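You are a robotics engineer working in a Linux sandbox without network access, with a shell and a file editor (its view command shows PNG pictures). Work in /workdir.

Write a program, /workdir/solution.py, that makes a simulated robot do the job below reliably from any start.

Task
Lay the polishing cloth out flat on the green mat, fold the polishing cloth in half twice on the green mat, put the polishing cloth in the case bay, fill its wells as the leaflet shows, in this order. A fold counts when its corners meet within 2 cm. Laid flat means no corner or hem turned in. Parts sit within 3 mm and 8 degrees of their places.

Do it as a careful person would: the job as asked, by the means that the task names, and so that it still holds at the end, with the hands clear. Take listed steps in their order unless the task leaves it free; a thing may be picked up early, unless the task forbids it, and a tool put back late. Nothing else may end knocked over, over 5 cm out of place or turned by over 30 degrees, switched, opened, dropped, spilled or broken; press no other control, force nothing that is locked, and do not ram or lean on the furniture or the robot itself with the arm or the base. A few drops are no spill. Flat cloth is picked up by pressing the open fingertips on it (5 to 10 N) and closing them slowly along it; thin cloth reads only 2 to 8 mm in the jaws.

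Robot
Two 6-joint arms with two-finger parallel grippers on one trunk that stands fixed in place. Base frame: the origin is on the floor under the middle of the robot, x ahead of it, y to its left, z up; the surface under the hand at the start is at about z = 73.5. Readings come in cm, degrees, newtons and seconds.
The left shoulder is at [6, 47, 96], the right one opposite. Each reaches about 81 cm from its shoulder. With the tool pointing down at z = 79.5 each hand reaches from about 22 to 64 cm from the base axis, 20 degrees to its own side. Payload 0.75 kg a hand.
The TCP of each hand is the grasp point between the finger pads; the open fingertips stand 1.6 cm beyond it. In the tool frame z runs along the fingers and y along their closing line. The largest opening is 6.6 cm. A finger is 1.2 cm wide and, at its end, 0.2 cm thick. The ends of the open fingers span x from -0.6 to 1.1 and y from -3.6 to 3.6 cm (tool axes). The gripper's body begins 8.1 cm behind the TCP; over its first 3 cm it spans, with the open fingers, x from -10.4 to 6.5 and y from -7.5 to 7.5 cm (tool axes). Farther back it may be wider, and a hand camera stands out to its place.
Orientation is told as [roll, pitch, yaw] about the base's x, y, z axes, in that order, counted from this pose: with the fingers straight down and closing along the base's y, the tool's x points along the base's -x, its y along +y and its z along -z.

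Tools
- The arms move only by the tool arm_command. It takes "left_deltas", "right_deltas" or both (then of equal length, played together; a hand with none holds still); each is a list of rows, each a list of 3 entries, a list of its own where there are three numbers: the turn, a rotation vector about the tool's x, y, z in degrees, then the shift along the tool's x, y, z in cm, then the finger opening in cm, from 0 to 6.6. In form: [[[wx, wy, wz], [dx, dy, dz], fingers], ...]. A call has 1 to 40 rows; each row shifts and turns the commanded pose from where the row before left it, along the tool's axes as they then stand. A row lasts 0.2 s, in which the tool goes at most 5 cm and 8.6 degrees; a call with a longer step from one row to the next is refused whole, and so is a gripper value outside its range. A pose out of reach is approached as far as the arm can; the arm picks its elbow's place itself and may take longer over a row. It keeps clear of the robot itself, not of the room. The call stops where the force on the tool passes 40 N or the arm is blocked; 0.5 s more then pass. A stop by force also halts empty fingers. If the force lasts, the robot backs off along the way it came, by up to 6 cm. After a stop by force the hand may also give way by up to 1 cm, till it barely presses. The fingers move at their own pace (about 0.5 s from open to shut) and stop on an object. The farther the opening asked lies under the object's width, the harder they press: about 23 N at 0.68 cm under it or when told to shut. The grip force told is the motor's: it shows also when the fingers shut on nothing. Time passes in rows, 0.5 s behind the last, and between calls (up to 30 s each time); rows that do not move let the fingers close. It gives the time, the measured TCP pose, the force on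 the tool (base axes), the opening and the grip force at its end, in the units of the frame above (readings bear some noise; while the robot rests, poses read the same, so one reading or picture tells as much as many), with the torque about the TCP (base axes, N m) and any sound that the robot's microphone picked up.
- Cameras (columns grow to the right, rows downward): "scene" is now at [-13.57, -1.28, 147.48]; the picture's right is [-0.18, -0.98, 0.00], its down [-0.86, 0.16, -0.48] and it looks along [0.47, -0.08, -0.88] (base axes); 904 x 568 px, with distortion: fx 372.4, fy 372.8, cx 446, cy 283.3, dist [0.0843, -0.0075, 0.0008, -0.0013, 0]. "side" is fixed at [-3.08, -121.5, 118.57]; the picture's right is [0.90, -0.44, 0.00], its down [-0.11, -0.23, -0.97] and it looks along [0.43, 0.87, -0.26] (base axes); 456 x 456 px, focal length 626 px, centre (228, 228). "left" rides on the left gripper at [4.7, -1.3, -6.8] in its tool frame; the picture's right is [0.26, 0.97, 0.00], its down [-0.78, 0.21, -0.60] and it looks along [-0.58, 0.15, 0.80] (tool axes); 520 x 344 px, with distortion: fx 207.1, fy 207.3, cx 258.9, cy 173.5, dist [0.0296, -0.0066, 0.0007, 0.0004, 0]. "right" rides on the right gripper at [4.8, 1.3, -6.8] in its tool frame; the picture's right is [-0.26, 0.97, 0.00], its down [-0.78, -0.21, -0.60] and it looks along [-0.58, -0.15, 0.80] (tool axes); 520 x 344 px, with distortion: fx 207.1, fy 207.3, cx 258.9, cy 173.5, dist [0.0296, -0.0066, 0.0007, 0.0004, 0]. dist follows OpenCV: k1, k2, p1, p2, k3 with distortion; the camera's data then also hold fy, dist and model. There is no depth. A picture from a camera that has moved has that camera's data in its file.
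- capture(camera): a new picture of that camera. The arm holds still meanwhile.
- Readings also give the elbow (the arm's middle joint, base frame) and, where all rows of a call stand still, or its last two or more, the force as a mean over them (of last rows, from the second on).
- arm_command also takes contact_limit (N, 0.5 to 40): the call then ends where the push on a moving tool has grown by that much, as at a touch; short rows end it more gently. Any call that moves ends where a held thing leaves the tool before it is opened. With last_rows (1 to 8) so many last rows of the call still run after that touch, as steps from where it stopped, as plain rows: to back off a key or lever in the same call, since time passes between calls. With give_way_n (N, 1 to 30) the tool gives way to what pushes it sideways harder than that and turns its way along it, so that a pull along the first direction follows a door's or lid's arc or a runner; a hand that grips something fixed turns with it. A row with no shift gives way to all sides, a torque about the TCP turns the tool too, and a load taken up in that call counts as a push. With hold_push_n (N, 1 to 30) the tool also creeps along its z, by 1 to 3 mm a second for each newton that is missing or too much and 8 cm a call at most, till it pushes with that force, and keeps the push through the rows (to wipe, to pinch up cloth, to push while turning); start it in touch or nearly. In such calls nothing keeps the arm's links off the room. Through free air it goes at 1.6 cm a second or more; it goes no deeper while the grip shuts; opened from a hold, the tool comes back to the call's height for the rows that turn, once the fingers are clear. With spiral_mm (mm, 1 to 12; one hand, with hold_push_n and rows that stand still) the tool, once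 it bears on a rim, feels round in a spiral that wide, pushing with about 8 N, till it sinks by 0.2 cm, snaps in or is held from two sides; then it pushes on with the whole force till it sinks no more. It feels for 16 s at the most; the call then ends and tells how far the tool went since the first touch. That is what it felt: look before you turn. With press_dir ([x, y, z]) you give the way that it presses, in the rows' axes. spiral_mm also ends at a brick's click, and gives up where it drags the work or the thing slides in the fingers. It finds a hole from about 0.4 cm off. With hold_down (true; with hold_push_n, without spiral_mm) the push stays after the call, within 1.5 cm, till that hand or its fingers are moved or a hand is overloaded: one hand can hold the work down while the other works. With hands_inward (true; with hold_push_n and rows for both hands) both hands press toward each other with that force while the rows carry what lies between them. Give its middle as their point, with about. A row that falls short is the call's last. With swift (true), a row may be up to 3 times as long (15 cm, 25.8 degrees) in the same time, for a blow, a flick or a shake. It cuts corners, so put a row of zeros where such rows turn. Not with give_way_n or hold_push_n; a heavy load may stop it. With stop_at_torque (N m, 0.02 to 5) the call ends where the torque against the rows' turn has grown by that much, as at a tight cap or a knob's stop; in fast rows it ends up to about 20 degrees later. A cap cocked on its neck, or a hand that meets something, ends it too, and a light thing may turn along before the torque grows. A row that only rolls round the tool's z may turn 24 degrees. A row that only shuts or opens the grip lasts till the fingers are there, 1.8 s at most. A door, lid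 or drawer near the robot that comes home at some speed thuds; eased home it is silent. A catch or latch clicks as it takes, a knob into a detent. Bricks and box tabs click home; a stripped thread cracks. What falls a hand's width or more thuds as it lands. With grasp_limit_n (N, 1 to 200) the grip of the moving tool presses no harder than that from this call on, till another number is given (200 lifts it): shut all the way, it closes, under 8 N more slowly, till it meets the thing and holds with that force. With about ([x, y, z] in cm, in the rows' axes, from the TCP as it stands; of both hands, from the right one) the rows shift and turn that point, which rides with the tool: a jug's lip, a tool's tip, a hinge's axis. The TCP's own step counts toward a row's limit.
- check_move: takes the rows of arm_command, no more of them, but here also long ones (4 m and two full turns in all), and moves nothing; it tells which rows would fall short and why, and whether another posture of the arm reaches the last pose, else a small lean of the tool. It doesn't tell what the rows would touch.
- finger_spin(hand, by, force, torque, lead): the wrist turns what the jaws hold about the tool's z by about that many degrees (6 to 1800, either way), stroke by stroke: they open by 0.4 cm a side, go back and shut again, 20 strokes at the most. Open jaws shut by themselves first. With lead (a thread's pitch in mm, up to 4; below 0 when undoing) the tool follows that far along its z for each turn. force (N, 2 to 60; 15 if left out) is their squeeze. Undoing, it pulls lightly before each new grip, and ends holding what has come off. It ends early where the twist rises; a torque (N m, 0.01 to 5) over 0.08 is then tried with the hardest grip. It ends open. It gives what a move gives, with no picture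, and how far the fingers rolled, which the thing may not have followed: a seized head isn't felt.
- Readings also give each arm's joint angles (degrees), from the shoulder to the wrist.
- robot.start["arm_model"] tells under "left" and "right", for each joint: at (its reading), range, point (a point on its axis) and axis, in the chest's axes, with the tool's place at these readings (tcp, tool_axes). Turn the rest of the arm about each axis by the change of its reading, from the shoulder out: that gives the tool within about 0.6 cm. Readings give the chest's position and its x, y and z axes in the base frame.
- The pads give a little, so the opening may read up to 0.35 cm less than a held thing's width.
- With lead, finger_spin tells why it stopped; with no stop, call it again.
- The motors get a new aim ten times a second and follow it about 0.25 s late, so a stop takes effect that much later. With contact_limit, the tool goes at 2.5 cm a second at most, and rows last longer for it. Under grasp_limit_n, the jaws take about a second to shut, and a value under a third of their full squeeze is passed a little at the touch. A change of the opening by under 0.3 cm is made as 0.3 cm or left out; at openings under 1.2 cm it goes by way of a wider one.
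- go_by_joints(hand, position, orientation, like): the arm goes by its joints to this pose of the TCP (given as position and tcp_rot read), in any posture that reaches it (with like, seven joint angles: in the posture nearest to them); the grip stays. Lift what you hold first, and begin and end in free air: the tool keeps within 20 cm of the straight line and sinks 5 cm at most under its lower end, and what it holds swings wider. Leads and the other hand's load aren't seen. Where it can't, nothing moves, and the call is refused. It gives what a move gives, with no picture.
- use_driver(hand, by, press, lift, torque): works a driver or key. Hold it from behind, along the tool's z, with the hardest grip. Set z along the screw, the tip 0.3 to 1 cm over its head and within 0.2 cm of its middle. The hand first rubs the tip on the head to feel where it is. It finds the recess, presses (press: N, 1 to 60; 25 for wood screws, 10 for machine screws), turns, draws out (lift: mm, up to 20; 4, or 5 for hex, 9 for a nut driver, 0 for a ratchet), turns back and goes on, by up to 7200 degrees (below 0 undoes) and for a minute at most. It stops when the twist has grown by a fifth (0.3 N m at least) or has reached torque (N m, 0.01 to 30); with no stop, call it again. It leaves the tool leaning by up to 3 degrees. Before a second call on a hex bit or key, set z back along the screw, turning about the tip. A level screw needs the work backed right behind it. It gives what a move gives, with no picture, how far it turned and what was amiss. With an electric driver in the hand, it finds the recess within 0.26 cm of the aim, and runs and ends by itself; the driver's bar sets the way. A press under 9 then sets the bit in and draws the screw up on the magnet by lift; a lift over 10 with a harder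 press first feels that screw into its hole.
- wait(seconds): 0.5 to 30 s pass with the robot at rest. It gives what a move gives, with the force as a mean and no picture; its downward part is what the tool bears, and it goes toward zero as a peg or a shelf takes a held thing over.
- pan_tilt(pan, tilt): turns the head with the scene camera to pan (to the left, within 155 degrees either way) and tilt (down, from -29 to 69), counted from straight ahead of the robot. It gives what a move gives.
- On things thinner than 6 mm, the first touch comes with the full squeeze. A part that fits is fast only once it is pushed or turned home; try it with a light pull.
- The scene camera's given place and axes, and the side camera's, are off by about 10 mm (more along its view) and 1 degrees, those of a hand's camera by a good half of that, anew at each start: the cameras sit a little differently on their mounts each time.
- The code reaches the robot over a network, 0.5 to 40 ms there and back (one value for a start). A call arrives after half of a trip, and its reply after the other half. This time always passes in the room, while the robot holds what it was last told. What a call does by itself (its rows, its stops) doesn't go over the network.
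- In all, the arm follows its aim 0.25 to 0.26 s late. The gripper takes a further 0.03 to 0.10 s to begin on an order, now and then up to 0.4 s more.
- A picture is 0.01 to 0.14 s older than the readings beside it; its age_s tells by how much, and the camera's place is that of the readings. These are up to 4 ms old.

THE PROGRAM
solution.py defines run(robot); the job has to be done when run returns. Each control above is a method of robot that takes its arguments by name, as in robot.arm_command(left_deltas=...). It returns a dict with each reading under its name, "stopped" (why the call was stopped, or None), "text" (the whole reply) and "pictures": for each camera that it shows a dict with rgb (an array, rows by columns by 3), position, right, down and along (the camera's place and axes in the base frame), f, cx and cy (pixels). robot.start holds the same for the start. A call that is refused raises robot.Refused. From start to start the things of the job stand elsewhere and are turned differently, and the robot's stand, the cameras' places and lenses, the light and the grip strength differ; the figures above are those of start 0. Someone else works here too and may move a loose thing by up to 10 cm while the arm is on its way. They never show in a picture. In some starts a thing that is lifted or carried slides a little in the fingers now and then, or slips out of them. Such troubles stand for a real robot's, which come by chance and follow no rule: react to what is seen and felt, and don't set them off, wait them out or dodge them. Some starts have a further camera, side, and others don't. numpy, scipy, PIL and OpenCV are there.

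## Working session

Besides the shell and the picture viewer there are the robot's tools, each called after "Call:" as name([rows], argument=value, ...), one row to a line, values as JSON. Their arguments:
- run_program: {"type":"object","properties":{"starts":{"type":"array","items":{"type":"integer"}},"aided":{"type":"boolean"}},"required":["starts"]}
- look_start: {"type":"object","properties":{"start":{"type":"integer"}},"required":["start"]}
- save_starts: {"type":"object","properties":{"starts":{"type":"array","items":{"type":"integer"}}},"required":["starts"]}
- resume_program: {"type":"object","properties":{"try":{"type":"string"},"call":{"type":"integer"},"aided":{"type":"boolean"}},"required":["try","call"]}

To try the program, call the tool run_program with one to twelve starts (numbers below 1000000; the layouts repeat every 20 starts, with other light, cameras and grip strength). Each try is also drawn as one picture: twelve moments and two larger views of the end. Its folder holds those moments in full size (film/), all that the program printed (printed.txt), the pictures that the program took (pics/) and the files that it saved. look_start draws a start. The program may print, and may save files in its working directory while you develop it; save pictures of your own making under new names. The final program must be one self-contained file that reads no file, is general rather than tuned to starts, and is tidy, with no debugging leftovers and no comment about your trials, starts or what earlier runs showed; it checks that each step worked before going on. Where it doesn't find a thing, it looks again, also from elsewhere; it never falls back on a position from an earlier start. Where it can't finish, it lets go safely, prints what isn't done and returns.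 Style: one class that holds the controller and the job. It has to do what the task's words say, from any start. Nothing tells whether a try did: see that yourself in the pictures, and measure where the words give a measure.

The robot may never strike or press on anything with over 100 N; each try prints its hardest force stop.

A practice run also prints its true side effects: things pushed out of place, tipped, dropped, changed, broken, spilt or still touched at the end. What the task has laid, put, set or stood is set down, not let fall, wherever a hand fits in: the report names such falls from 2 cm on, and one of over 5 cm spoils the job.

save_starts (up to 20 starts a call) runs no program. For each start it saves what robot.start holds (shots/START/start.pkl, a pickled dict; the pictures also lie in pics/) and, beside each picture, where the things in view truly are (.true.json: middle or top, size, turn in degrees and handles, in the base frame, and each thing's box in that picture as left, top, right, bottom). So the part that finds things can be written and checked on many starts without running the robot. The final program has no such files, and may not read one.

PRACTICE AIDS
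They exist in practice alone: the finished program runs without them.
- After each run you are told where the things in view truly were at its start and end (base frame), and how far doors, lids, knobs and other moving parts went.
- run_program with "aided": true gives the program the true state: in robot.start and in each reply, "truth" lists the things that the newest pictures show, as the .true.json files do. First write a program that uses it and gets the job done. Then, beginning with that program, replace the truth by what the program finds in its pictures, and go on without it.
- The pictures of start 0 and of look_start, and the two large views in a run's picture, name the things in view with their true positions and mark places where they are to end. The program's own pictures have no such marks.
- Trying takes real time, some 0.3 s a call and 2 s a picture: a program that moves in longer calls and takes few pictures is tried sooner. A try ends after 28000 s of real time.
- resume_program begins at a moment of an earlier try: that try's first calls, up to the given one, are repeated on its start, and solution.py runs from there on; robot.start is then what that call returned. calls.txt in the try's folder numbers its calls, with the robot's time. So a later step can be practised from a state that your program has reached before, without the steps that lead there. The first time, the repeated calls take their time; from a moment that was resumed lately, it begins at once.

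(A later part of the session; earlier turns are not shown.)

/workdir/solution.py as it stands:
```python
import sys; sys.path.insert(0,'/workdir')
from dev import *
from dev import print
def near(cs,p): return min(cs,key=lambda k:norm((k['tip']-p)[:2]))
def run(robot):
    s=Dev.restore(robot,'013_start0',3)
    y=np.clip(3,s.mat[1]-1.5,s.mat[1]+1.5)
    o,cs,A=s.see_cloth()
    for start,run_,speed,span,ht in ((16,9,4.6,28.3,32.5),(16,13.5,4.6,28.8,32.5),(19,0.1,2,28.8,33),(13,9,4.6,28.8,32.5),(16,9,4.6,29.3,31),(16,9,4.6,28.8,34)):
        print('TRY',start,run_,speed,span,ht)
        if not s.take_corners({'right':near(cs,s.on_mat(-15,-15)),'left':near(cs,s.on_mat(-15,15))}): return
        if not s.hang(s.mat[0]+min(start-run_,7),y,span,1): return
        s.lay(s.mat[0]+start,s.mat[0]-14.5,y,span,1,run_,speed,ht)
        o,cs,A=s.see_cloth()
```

View /workdir/tmp/m.png

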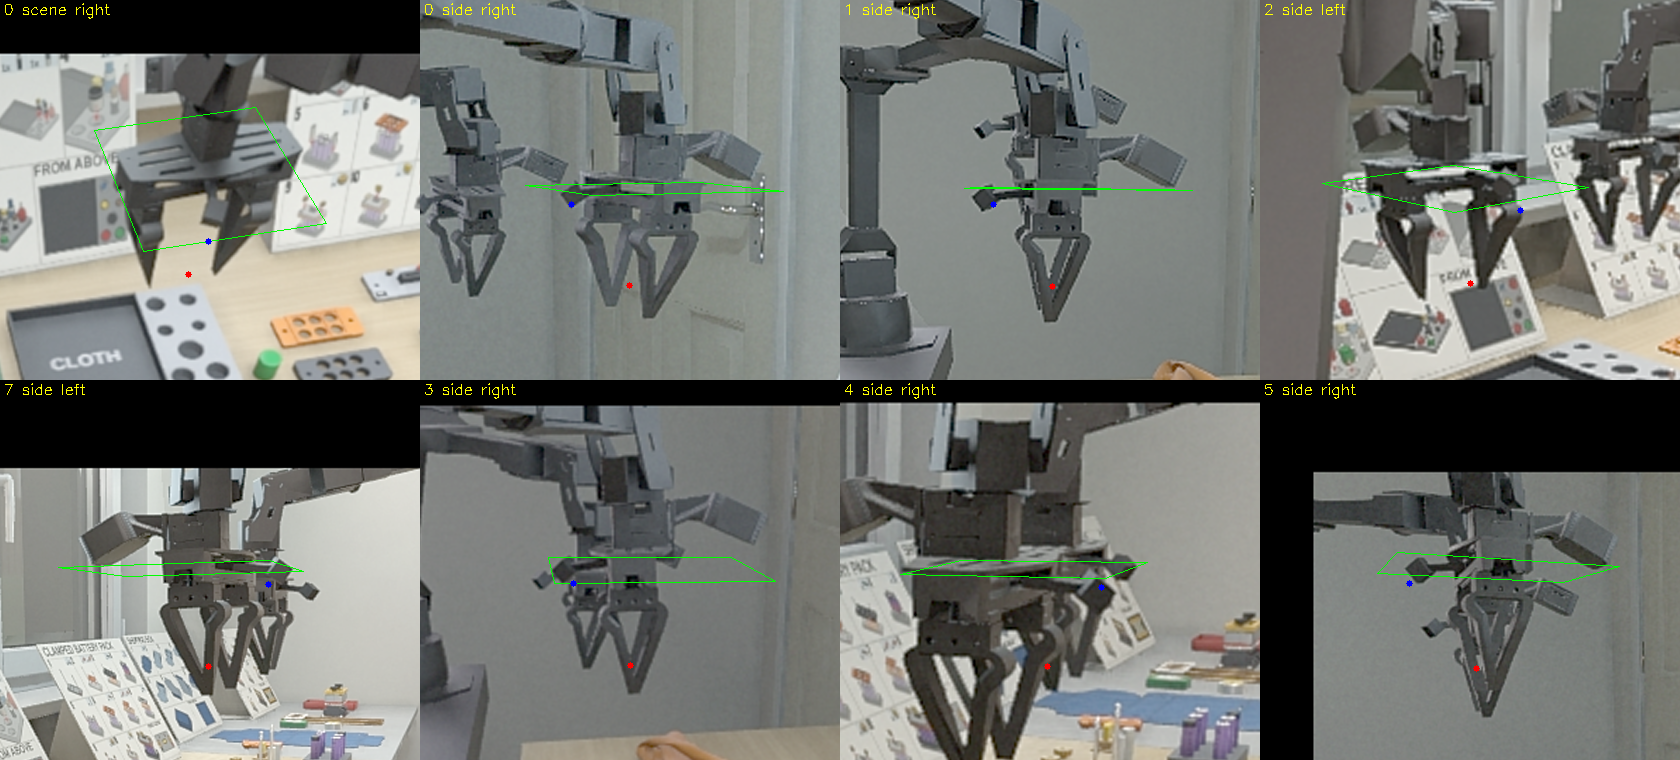

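```bash
cd /workdir; ls; wc -l src/*.py dev.py solution.py; cat src/00_head.py src/10_arms.py
```

```text
__pycache__
base.py
dev.py
exp.py
fing.py
hm.py
ident.py
kin.py
mont.py
pics
runs
shots
solution.py
src
start0
tm.py
tmp
vis.py
  101 src/00_head.py
  193 src/10_arms.py
  230 src/20_cams.py
  101 src/30_cloth_sight.py
  116 src/40_cloth_hand.py
   72 dev.py
   14 solution.py
  827 total
"""Lay out and fold a polishing cloth, put it in its case and fill the case's wells.

Lengths are in cm and angles in degrees, in the robot's base frame. A pose is
(point, axes) of the middle between the fingertips, where it truly is.
"""
import re

import cv2
import numpy as np
from scipy.optimize import least_squares
from scipy.spatial.transform import Rotation

HANDS = ("left", "right")
SIDE = {"left": 1, "right": -1}
UP = np.array([0.0, 0.0, 1.0])
TOOL_DOWN = np.diag([-1.0, 1.0, -1.0])
TIP = np.array([0.4, 0.0, 1.6])     # the fingertips, from the TCP in tool axes
UPPER_ARM, FOREARM, HAND = 30.6, 30.0, 20.0
OPEN = 6.6

TABLE_Z = 73.5
MAT_Z = 73.7
TRAVEL_Z = 88.0                     # fingertips at this height clear all that stands on the table
MAT = 37.0                          # side of the green mat
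CLOTH = 30.0                        # side of the cloth


def vec(*values):
    return np.array(values, float)


def norm(v):
    return np.linalg.norm(v, axis=-1)


def unit(v):
    return v / np.maximum(norm(v), 1e-9)[..., None]


def turn(rotvec):
    return Rotation.from_rotvec(rotvec, degrees=True).as_matrix()


def rotvec(matrix):
    return Rotation.from_matrix(matrix).as_rotvec(degrees=True)


def heading(v):
    return np.degrees(np.arctan2(v[1], v[0]))


def toward(angle):
    return vec(np.cos(np.radians(angle)), np.sin(np.radians(angle)), 0)


def wrap(angle, period=360.0):
    return (angle + period / 2) % period - period / 2


def at_height(point, z):
    return vec(point[0], point[1], z)


def yaw_of(axes):
    """The yaw of a tool once it is stood upright the shortest way."""
    upright = turn(unit(np.cross(axes[:, 2], -UP)) * lean_of(axes)) @ axes
    return heading(-upright[:, 0])


def lean_of(axes):
    return np.degrees(np.arccos(np.clip(-axes[2, 2], -1, 1)))


def tool_axes(yaw, lean=0.0):
    """Fingers down, leaning forward along yaw, closing level and across it."""
    return turn(UP * yaw) @ turn(vec(0, -lean, 0)) @ TOOL_DOWN


class Job:
    """The controller and the job."""

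    def __init__(self, robot):
        self.robot = robot
        self.reading = robot.start
        self.shoulder = {h: np.add(robot.start["arm_model"][h]["point"][1], robot.start["chest position"])
                         for h in HANDS}
        self.command = {h: self.read_tcp(h) for h in HANDS}
        self.opening = {h: OPEN for h in HANDS}
        self.arm_errors = {h: [] for h in HANDS}
        self.told_mount, self.mount = {}, {}
        for h in HANDS:
            camera = self.camera_of(robot.start["pictures"][h])
            point, axes = self.command[h]
            self.told_mount[h] = (axes.T @ (camera["at"] - point) - TIP, axes.T @ camera["axes"])
            self.mount[h] = self.told_mount[h]
        self.gains = {name: np.ones(3) for name in HANDS + ("scene",)}
        self.head_error = np.zeros(6)
        self.mat, self.mat_axes = None, np.eye(3)
        self.grip_turn = {h: 0 for h in HANDS}
        self.done = []

    # ------------------------------------------------------------------ arms

    def read_tcp(self, hand):
        angles = self.reading[hand + "_tcp_rot"]
        axes = Rotation.from_euler("xyz", angles, degrees=True).as_matrix() @ TOOL_DOWN
        return np.array(self.reading[hand + "_position"], float), axes

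    def arm_plane(self, hand, point, axes):
        """The turn into the arm's upright plane, and a key for how near two postures are."""
        wrist = point - HAND * axes[:, 2]
        return turn(UP * heading(wrist - self.shoulder[hand])), np.r_[point, wrist]

    def arm_error(self, hand, point, axes):
        """Shift and turn from a read pose to the true one, smoothed over all sightings."""
        if not self.arm_errors[hand]:
            return np.zeros(3), np.eye(3)
        plane, key = self.arm_plane(hand, point, axes)
        keys, errors = (np.array(column) for column in zip(*self.arm_errors[hand][-40:]))

        def likeness(a):
            return 4 + np.exp(-(norm(a - keys) / 45) ** 2)

        error = likeness(key) @ np.linalg.solve(likeness(keys[:, None]) + 0.15 * np.eye(len(keys)), errors)
        return plane @ error[:3], turn(plane @ error[3:])

    def note_arm_error(self, hand, read, true):
        plane, key = self.arm_plane(hand, *read)
        error = np.r_[plane.T @ (true[0] - read[0]), plane.T @ rotvec(true[1] @ read[1].T)]
        self.arm_errors[hand].append((key, error))

    def true_pose(self, hand, point, axes):
        shift, rotation = self.arm_error(hand, point, axes)
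        return point + shift, rotation @ axes

    def tcp_for(self, hand, point, axes):
        shift, rotation = self.arm_error(hand, point, axes)
        axes = rotation.T @ axes
        return point - shift - axes @ TIP, axes

    def pose(self, hand):
        """Where the fingertips are."""
        point, axes = self.read_tcp(hand)
        return self.true_pose(hand, point + axes @ TIP, axes)

    def aim(self, hand):
        """Where the fingertips are told to be."""
        point, axes = self.command[hand]
        return self.true_pose(hand, point + axes @ TIP, axes)

    def reaches(self, hand, point, axes, margin=2.4):
        tcp, axes = self.tcp_for(hand, point, axes)
        wrist = tcp - HAND * axes[:, 2] - self.shoulder[hand]
        span, out = norm(wrist), norm(wrist[:2])
        if not 16 < span < UPPER_ARM + FOREARM - margin:
            return False
        rise = np.arctan2(out, wrist[2]) - np.arccos((UPPER_ARM ** 2 + span ** 2 - FOREARM ** 2)
                                                     / (2 * UPPER_ARM * span))
        elbow = UPPER_ARM * (toward(heading(wrist)) * np.sin(rise) + UP * np.cos(rise))
        bend = np.degrees(np.arccos(np.clip(unit(wrist - elbow) @ axes[:, 2], -1, 1)))
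        return np.degrees(rise) < 81.3 - margin and 12 < bend < 120

    def bearing(self, hand, point):
        return heading(point - self.shoulder[hand])

    def leaning(self, hand, point, yaw=None, least=0, most=84):
        """Tool axes with this yaw that lean away from the shoulder no more than the reach needs."""
        out = self.bearing(hand, point)
        for lean in np.arange(least, most + 1, 2):
            axes = turn(toward(out - 90) * lean) @ tool_axes(out if yaw is None else yaw)
            if self.reaches(hand, point, axes):
                return axes
        return None

    def route(self, ways, step=4.0):
        """Rows of TCP poses through the waypoints; each is {hand: (point, axes, opening)}."""
        now = {h: self.command[h] + (self.opening[h],) for way in ways for h in way}
        rows = {h: [] for h in now}
        for way in ways:
            goal = dict(now)
            for h, (point, axes, opening) in way.items():
                pose = now[h][:2] if point is None else self.tcp_for(h, point, axes)
                goal[h] = pose + (now[h][2] if opening is None else opening,)
            turns = {h: rotvec(now[h][1].T @ goal[h][1]) for h in now}
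            count = max(max(norm(goal[h][0] - now[h][0]) / step, norm(turns[h]) / 8.3) for h in now)
            count = max(1, int(np.ceil(count)))
            for h in now:
                rows[h] += [(now[h][0] + (goal[h][0] - now[h][0]) * f, now[h][1] @ turn(turns[h] * f), goal[h][2])
                            for f in np.arange(1, count + 1) / count]
            now = goal
        return rows

    def play(self, rows, **options):
        """Send the rows; False if the robot stopped on the way."""
        for first in range(0, len(next(iter(rows.values()))), 40):
            passed, deltas = {}, {}
            for h in rows:
                passed[h] = [self.command[h] + (self.opening[h],)] + rows[h][first:first + 40]
                deltas[h + "_deltas"] = [[rotvec(a[1].T @ b[1]).tolist(), (a[1].T @ (b[0] - a[0])).tolist(),
                                          float(b[2])] for a, b in zip(passed[h], passed[h][1:])]
            self.reading = self.robot.arm_command(**deltas, **options)
            stop = self.reading["stopped"]
            for h in rows:
                point, axes, self.opening[h] = passed[h][-1]
                self.command[h] = (point, axes)
                if stop:
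                    self.resume_after_stop(h, passed[h], stop)
            if stop:
                return False
        return True

    def resume_after_stop(self, hand, passed, stop):
        """After a stop the command lies on the rows' line, as far as the tool got."""
        found = re.search(r"row (\d+)", stop)
        row = min(int(found.group(1)), len(passed) - 1) if found else len(passed) - 1
        self.opening[hand] = passed[row][2]
        point, axes = self.read_tcp(hand)
        if "now the measured one" in stop and (hand in stop or "hand)" not in stop):
            self.command[hand] = (point, axes)
            return
        best = np.inf
        for a, b in zip(passed[:row], passed[1:row + 1]):
            for f in np.linspace(0, 1, 11):
                pose = (a[0] + (b[0] - a[0]) * f, a[1] @ turn(rotvec(a[1].T @ b[1]) * f))
                miss = norm(pose[0] - point) + 0.05 * norm(rotvec(pose[1].T @ axes))
                if miss < best:
                    best, self.command[hand] = miss, pose
        if best > 2.5:
            self.command[hand] = (point, self.command[hand][1])

    def move(self, hand, point, axes=None, opening=None, step=4.0, rest=0, **options):
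        axes = self.aim(hand)[1] if axes is None else axes
        ways = [{hand: (point, axes, opening)}] + [{hand: (None, None, None)}] * rest
        return self.play(self.route(ways, step), **options)

    def steer(self, goals, **options):
        """One step to {hand: (point, axes)} that also makes up for how far the hand trails."""
        way = {}
        for h, (point, axes) in goals.items():
            (at, turned), (aim, aimed) = self.pose(h), self.aim(h)
            lag, twist = aim - at, rotvec(aimed @ turned.T)
            way[h] = (point + lag / max(1, norm(lag) / 2.5), turn(twist / max(1, norm(twist) / 7)) @ axes, None)
        return self.play(self.route([way], 1.5), **options)

    def station(self, hand, point=None, axes=None):
        """A pose, by default the present aim, as (point, yaw, least lean) with the yaw as the wrist counts it."""
        if point is None:
            point, axes = self.aim(hand)
        out = self.bearing(hand, point)
        return point, out + wrap(yaw_of(axes) - out), lean_of(axes)

    def ways_along(self, stations, step=4.6):
        """Waypoints through a list of {hand: station} that lean as the reach needs; None if out of reach."""
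        ways = []
        for start, end in zip(stations, stations[1:]):
            count = int(max(max(norm(end[h][0] - start[h][0]) / step, abs(end[h][1] - start[h][1]) / 24) for h in end)) + 1
            for f in np.arange(1, count + 1) / count:
                ways.append({})
                for h in end:
                    point, yaw, least = (u + (v - u) * f for u, v in zip(start[h], end[h]))
                    ways[-1][h] = (point, self.leaning(h, point, yaw, least), None)
                    if ways[-1][h][1] is None:
                        return None
        return ways

    def carry(self, stations, step=2.5, **options):
        """Take the hands together from where they are through a list of {hand: station}."""
        ways = self.ways_along([{h: self.station(h) for h in stations[0]}] + stations, step)
        return ways is not None and self.play(self.route(ways, 4.95), **options)

    def approach(self, poses, opening):
        """Go over everything on the table to {hand: (point, axes)}."""
        start = {h: self.station(h) for h in poses}
        end = {h: self.station(h, *poses[h]) for h in poses}
        stations = [start]
        if any(norm((end[h][0] - start[h][0])[:2]) > 6 or abs(end[h][1] - start[h][1]) > 30 for h in poses):
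            stations += [{h: (at_height(p, max(p[2], TRAVEL_Z)), yaw, lean) for h, (p, yaw, lean) in place.items()}
                         for place in (start, end)]
        ways = (self.ways_along(stations) or []) + [{h: poses[h] + (None,) for h in poses}]
        ways = [{h: way[h][:2] + (opening,) for h in way} for way in ways]
        return self.play(self.route(ways + [{h: (None, None, None) for h in poses}], 4.8))

    def grip(self, openings, **options):
        """Work the fingers through {hand: openings} with the arms still."""
        count = max(len(o) for o in openings.values())
        return self.play({h: [self.command[h] + (o[min(i, len(o) - 1)],) for i in range(count)]
                          for h, o in openings.items()}, **options)

    def parking(self, hand):
        return self.shoulder[hand] + vec(18, 0, 8), tool_axes(-10 * SIDE[hand])

    def park(self, *hands):
        """Raise the hands, then draw them back beside the shoulders."""
        self.approach({h: self.parking(h) for h in hands or HANDS}, OPEN)
```

```bash
cd /workdir; cat src/20_cams.py src/30_cloth_sight.py
```

```text
    # --------------------------------------------------------------- cameras

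    @staticmethod
    def camera_of(picture):
        u, _, v = np.linalg.svd(np.array([picture["right"], picture["down"], picture["along"]], float).T)
        lens = np.array([[picture["f"], 0, picture["cx"]], [0, picture.get("fy", picture["f"]), picture["cy"]],
                         [0, 0, 1.0]])
        return {"at": np.array(picture["position"], float), "axes": u @ v, "lens": lens,
                "dist": np.array(picture.get("dist", np.zeros(5)), float),
                "rgb": np.asarray(picture["rgb"], np.float32)}

    @staticmethod
    def moved(camera, change):
        return dict(camera, at=camera["at"] + change[:3], axes=turn(change[3:6]) @ camera["axes"])

    @staticmethod
    def project(camera, points):
        local = (points - camera["at"]) @ camera["axes"]
        depth = np.maximum(local[..., 2], 1e-3)
        x, y = local[..., 0] / depth, local[..., 1] / depth
        k1, k2, p1, p2 = camera["dist"][:4]
        r2 = np.minimum(x * x + y * y, 4)
        scale = 1 + k1 * r2 + k2 * r2 * r2
        plane = np.stack([x * scale + 2 * p1 * x * y + p2 * (r2 + 2 * x * x),
                          y * scale + 2 * p2 * x * y + p1 * (r2 + 2 * y * y)], -1)
        return plane * np.diag(camera["lens"])[:2] + camera["lens"][:2, 2]

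    @staticmethod
    def on_plane(camera, pixels, z):
        flat = cv2.undistortPoints(np.array(pixels, float).reshape(-1, 1, 2), camera["lens"], camera["dist"])
        rays = np.c_[flat[:, 0], np.ones(len(flat))] @ camera["axes"].T
        return camera["at"] + rays * ((z - camera["at"][2]) / rays[:, 2])[:, None]

    @staticmethod
    def sample(image, pixels):
        pixels = np.clip(pixels, -9, 9999).astype(np.float32)
        return cv2.remap(image, pixels[..., 0], pixels[..., 1], cv2.INTER_LINEAR, borderValue=0)

    @staticmethod
    def chroma(rgb):
        """Log ratios of red and of blue to green."""
        log = np.log(rgb + 4)
        return log[..., 0] - log[..., 1], log[..., 2] - log[..., 1]

    def look(self, name):
        """A new picture with the best known pose of its camera."""
        camera = self.camera_of(self.robot.capture(camera=name)["pictures"][name])
        camera["rgb"] *= self.gains[name].astype(np.float32)
        camera["name"] = name
        if name == "scene":
            return self.moved(camera, self.head_error)
        offset, axes = self.told_mount[name]
        tool = camera["axes"] @ axes.T
        camera["read"] = (camera["at"] - tool @ offset, tool)
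        return self.mounted(camera, self.true_pose(name, *camera["read"]))

    def mounted(self, camera, pose):
        offset, axes = self.mount[camera["name"]]
        return dict(camera, at=pose[0] + pose[1] @ offset, axes=pose[1] @ axes)

    def pose_behind(self, camera):
        """The pose of the hand that carries this camera."""
        offset, axes = self.mount[camera["name"]]
        tool = camera["axes"] @ axes.T
        return camera["at"] - tool @ offset, tool

    def edge_hits(self, camera, points, outward, width, strength):
        """Search across model edges, width pixels to each side.

        strength(inside, outside) rates the colours on both sides of a place.
        Gives the best pixels, the edges' normals in the picture and the ratings.
        """
        pixels = self.project(camera, points)
        normals = unit(self.project(camera, points + outward * 1e-2) - pixels)
        steps = np.arange(-width - 2, width + 2.01, 0.25)
        lines = pixels[:, None] + normals[:, None] * steps[None, :, None]
        colours = self.sample(cv2.GaussianBlur(camera["rgb"], (0, 0), 0.7), lines)
        rating = strength(colours[:, :-16], colours[:, 16:]) * (colours.sum(-1).min(1) > 0)[:, None]
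        peak = rating * np.abs(colours[:, 11:-5] - colours[:, 5:-11]).sum(-1)
        rows, best = np.arange(len(points)), peak.argmax(1)
        return lines[rows, best + 8], normals, rating[rows, best]

    def fit_camera(self, camera, edges, widths, spread):
        """Correct a camera's pose on known edges: a list of (points, along, outward, strength).

        Gives the change, and for each point whether it was seen in its place.
        """
        points, along = (np.concatenate([edge[i] for edge in edges]) for i in (0, 1))
        change, seen = np.zeros(6), np.zeros(len(points), bool)
        for width in widths:
            guess = self.moved(camera, change)
            found = [self.edge_hits(guess, p, out, width, strength) for p, _, out, strength in edges]
            hits, _, rating = (np.concatenate(column) for column in zip(*found))
            good = rating > 0
            if good.sum() < 12:
                return change, np.zeros(len(points), bool)
            tangent = unit(self.project(guess, points + along * 1e-2) - self.project(guess, points))
            across = tangent[:, ::-1] * vec(1, -1)

            def misses(x):
                return ((self.project(self.moved(camera, x), points) - hits) * across).sum(1)

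            for scale in (width / 3, width / 8):
                change = least_squares(lambda x: np.r_[misses(x)[good] / max(scale, 0.5), x / spread / 2], change,
                                       loss="cauchy", max_nfev=12).x
            seen = good & (np.abs(misses(change)) < 1.2)
        return change, seen

    # ----------------------------------------------------------- calibration

    @staticmethod
    def finger_edges(opening):
        """Points on the fingertips' outline as the hand's camera sees it, with tangents and normals."""
        points, along, outward = [], [], []
        for side in (1, -1):
            front, back = vec(0.486, opening / 2, 0), vec(-0.486, opening / 2 - 0.01, -0.02)
            rim = front + vec(0, 0.19, 0)
            for a, b, out in ((front, back, vec(0, -1, 0)), (rim, rim + vec(0.62, 1.27, -3), vec(1, 0, 0.2)),
                              (back, back + vec(-1.09, 0.31, -3), vec(-0.3, -1, 0))):
                mirror = vec(1, side, 1)
                points += [(a + (b - a) * f) * mirror for f in np.linspace(0.15, 0.85, 8)]
                along += [(b - a) * mirror] * 8
                outward += [out * mirror] * 8
        return np.array(points), np.array(along), np.array(outward)

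    def calibrate_mount(self, camera):
        """Find where a hand's camera sits from its view of the open fingers."""
        hand = camera["name"]
        view = dict(camera, at=self.told_mount[hand][0], axes=self.told_mount[hand][1])
        points, along, outward = self.finger_edges(self.reading[hand + "_opening"])
        normals = unit(self.project(view, points + outward * 1e-2) - self.project(view, points))
        light = cv2.GaussianBlur(np.log(view["rgb"][..., 1] + 25), (0, 0), 2)
        axis = np.arange(-2.2, 2.21, 0.17)
        shifts = np.stack(np.meshgrid(axis, axis, axis), -1).reshape(-1, 3)
        pixels = self.project(view, points[None] - shifts[:, None])
        contrast = self.sample(light, pixels + 3 * normals) - self.sample(light, pixels - 3 * normals)
        view["at"] = view["at"] + shifts[np.clip(contrast, 0, 0.6).mean(1).argmax()]

        def brighter(inside, outside):
            return 1.0 * (outside[..., 1] > 1.25 * inside[..., 1] + 4)

        change, seen = self.fit_camera(view, [(points, along, outward, brighter)], (6, 3, 2),
                                       vec(1, 1, 1, 0.2, 0.2, 0.2))
        if seen.mean() < 0.7:
            return False
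        view = self.moved(view, change)
        self.mount[hand] = (view["at"], view["axes"])
        return True

    def on_mat(self, x, y, z=MAT_Z):
        return at_height(self.mat + self.mat_axes @ vec(x, y, 0), z)

    def mat_edges(self):
        def green_to_wood(inside, outside):
            red, blue = self.chroma(outside)
            return 1.0 * ((self.chroma(inside)[0] < -0.22) & (inside[..., 1] > 35) & (red > -0.14) & (red < 0.26)
                          & (blue < -0.06) & (outside[..., 0] > 1.35 * inside[..., 0]))

        edges = []
        for angle in (0, 90, 180, 270):
            out, along = self.mat_axes @ toward(angle), self.mat_axes @ toward(angle + 90)
            points = self.mat + out * MAT / 2 + along * np.linspace(-17.5, 17.5, 30)[:, None]
            edges.append((points, np.tile(along, (30, 1)), np.tile(out, (30, 1)), green_to_wood))
        return edges

    def fit_to_mat(self, camera, widths, spread):
        """The change that puts the camera right by the mat's edges, or None if too few show."""
        change, seen = self.fit_camera(camera, self.mat_edges(), widths, spread)
        sides = np.sort(seen.reshape(4, -1).sum(1))
        return change if sides[1] >= 7 and sides.sum() >= 45 else None

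    def balance_colours(self, camera):
        """Set a camera's gains so that the mat has its known colour."""
        grid = np.array([[self.on_mat(x, y) for x in range(-16, 17, 2)] for y in range(-16, 17, 2)])
        colours = self.sample(camera["rgb"], self.project(camera, grid)).reshape(-1, 3)
        colours = colours[(self.chroma(colours)[0] < -0.25) & (colours[:, 1] > 55)]
        if len(colours) > 30:
            gains = vec(71, 114, 94) / np.median(colours, 0)
            self.gains[camera["name"]] = self.gains[camera["name"]] * gains / gains[1]

    def find_mat(self, camera):
        red, _ = self.chroma(cv2.GaussianBlur(camera["rgb"], (0, 0), 1.2))
        green = (red < -0.27) & (camera["rgb"][..., 1] > camera["rgb"][..., 2]) & (camera["rgb"][..., 1] > 45)
        green = cv2.morphologyEx(green.astype(np.uint8), cv2.MORPH_OPEN, np.ones((3, 3), np.uint8))
        outlines = cv2.findContours(green, cv2.RETR_EXTERNAL, cv2.CHAIN_APPROX_NONE)[0]
        for outline in sorted(outlines, key=cv2.contourArea, reverse=True)[:3]:
            points = self.on_plane(camera, outline[:, 0], MAT_Z)[:, :2].astype(np.float32)
            centre, size, angle = cv2.minAreaRect(points)
            if max(abs(s - MAT) for s in size) < 4:
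                self.mat, self.mat_axes = at_height(centre, MAT_Z), turn(UP * wrap(angle, 90))
                return True
        return False

    def calibrate_head(self):
        """Find the mat and set the scene camera right by it."""
        for pan, tilt in ((0, 48), (15, 44), (-15, 52)):
            self.reading = self.robot.pan_tilt(pan=pan, tilt=tilt)
            camera = self.look("scene")
            if self.find_mat(camera):
                change = self.fit_to_mat(camera, (6, 3, 2), vec(1, 1, 1, 0.7, 0.7, 1.5))
                if change is not None:
                    self.head_error = change
                    self.balance_colours(self.moved(camera, change))
                    return True
        return False

    def calibrate_arm(self, hand):
        """Look at the mat from two places to learn the camera's mount and the arm's error."""
        side = SIDE[hand]
        mounted = False
        for x, y, z, yaw in ((-12, 9, 25, -30), (3, 15, 25, -90), (-13, 12, 20, -60), (-8, 14, 30, -45)):
            point = self.on_mat(x, y * side, TABLE_Z + z)
            axes = self.leaning(hand, point, yaw * side)
            if axes is None:
                continue
            self.move(hand, point, axes, OPEN, 4.8, rest=2)
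            camera = self.look(hand)
            mounted = mounted or self.calibrate_mount(camera)
            camera = self.mounted(camera, self.true_pose(hand, *camera["read"]))
            change = self.fit_to_mat(camera, (26, 12, 5, 2), vec(1, 1, 0.7, 3, 3, 3)) if mounted else None
            if change is not None:
                camera = self.moved(camera, change)
                self.note_arm_error(hand, camera["read"], self.pose_behind(camera))
                if len(self.arm_errors[hand]) == 1:
                    self.balance_colours(camera)
                else:
                    break
        self.park(hand)
        return bool(self.arm_errors[hand])


    # ------------------------------------------------------ seeing the cloth

    def behind_fingers(self, camera):
        """The pixels of a hand's picture that its fingers cover."""
        point, axes = self.pose_behind(camera)
        gap = self.reading[camera["name"] + "_opening"] / 2
        shape = np.array([[x, gap + y, z] for xs, ys, z in (((-0.6, 0.6), (-0.1, 0.3), 0.1), ((-2.4, 1.7), (0, 2.4), -5))
                          for x in xs for y in ys])
        covered = np.zeros(camera["rgb"].shape[:2], np.uint8)
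        for side in (1, -1):
            pixels = self.project(camera, point + (shape * vec(1, side, 1)) @ axes.T)
            cv2.fillConvexPoly(covered, cv2.convexHull(np.clip(pixels, -999, 1999).astype(np.int32)), 1)
        return covered

    def cloth_outline(self, camera, centre=None, z=MAT_Z + 0.1):
        """The cloth's outline from above, anticlockwise in steps of 0.2, and which of it is in plain view.

        With a centre, only the part near it. None if no cloth shows.
        """
        if centre is None:
            cell, (x, y) = 0.125, np.meshgrid(np.arange(-30, 32, 0.125), np.arange(-24, 52, 0.125))
        else:
            middle = (centre - self.mat) @ self.mat_axes
            cell, (x, y) = 0.06, np.meshgrid(*(middle[i] + np.arange(-11, 11, 0.06) for i in (0, 1)))
        ground = np.stack([x, y, np.full_like(x, z - MAT_Z)], -1) @ self.mat_axes.T + self.mat
        pixels = self.project(camera, ground)
        rgb = cv2.GaussianBlur(self.sample(camera["rgb"], pixels), (0, 0), 1)
        plain = 1 - (self.behind_fingers(camera) if camera["name"] in HANDS else 0 * camera["rgb"][..., 0])
        plain = (self.sample(plain.astype(np.float32), pixels) > 0.99).astype(np.uint8)
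        red, blue = self.chroma(rgb)
        over_mat = np.maximum(abs(x), abs(y)) < MAT / 2 - 0.6
        mask = np.where(over_mat, (red > 0.06) & (rgb[..., 0] > 35), (red > 0.29) & (red - blue > 0.62)) & plain
        mask = cv2.morphologyEx(mask, cv2.MORPH_CLOSE, np.ones((5, 5), np.uint8))
        outlines = cv2.findContours(mask, cv2.RETR_EXTERNAL, cv2.CHAIN_APPROX_NONE)[0]
        outline = max(outlines, key=cv2.contourArea, default=None)
        if outline is None or cv2.contourArea(outline) * cell ** 2 < (60 if centre is None else 6):
            return None
        if cv2.contourArea(outline, oriented=True) < 0:
            outline = outline[::-1]
        cells = outline[:, 0, 1], outline[:, 0, 0]
        plain = cv2.erode(plain, np.ones((7, 7), np.uint8), borderValue=0)[cells]
        points = sum(np.roll(ground[cells], shift, 0) for shift in (-2, -1, 0, 1, 2)) / 5
        length = np.r_[0, np.cumsum(norm(np.roll(points, -1, 0) - points))]
        stations = np.arange(0, length[-1], 0.2)
        points = np.stack([np.interp(stations, length[:-1], points[:, i]) for i in range(3)], -1)
        return points, np.interp(stations, length[:-1], plain) > 0.9

    @staticmethod
    def corners_of(outline):
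        """The outline's corners: tip, inward heading, angle, blunt (tip to outline) and both straight runs."""
        points, plain = outline
        ahead, behind = (unit(np.roll(points, shift, 0) - points) for shift in (-12, 12))
        sharp = np.where(np.cross(ahead, behind)[:, 2] > 0, (ahead * behind).sum(1), -1)
        peaks = sharp >= np.max([np.roll(sharp, shift) for shift in range(-10, 11)], 0)
        corners = []
        for i in np.flatnonzero(peaks & (sharp > -0.75) & plain):
            lines = []
            for way in (1, -1):
                run = (i + way * np.arange(4, 160)) % len(points)
                near = points[run[:15]][plain[run[:15]]]
                if len(near) < 7:
                    break
                along = np.linalg.svd(near - near.mean(0))[2][0]
                along = along * np.sign(along @ (near[-1] - near[0]))
                off = np.abs(np.cross(along, points[run] - near.mean(0))[:, 2])
                bent = np.flatnonzero(off > 0.25 + 0.016 * np.arange(len(run)))
                lines.append((near.mean(0), along, 0.2 * (4 + (bent[0] if len(bent) else len(run)))))
            if len(lines) < 2 or abs(np.cross(lines[0][1], lines[1][1])[2]) < 0.3:
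                continue
            (a, u, run_ahead), (b, v, run_behind) = lines
            tip = a + u * np.cross(b - a, v)[2] / np.cross(u, v)[2]
            blunt = norm(points - tip).min()
            corners.append({"tip": tip if blunt < 0.8 else points[i], "yaw": heading(u + v), "blunt": blunt,
                            "angle": np.degrees(np.arccos(u @ v)), "runs": (run_ahead, run_behind)})
        return corners

    @staticmethod
    def corner_doubt(corner):
        """How unlike a true corner of the cloth this is; under 1 it is a good one."""
        return (abs(corner["angle"] - 88) / 25 + max(0, corner["blunt"] - 0.3) / 0.4
                + max(0, 6 - min(corner["runs"])) / 4 + max(0, 12 - max(corner["runs"])) / 20)

    def see_cloth(self):
        """The outline's points, its corners from the best on, and its area; None if no cloth shows."""
        self.park()
        outline = self.cloth_outline(self.look("scene"))
        if outline is None:
            return None
        corners = sorted(self.corners_of(outline), key=self.corner_doubt)
        return outline[0], corners, cv2.contourArea(outline[0][:, :2].astype(np.float32))

    def corner_from_hand(self, hand, corner):
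        """The same corner as the hand's camera shows it, or None."""
        outline = self.cloth_outline(self.look(hand), corner["tip"])

        def unlike(other):
            return norm(other["tip"] - corner["tip"]) / 3 + abs(wrap(other["yaw"] - corner["yaw"])) / 60

        best = min(self.corners_of(outline) if outline else [], key=unlike, default=None)
        return best if best and unlike(best) < 1.3 else None
```

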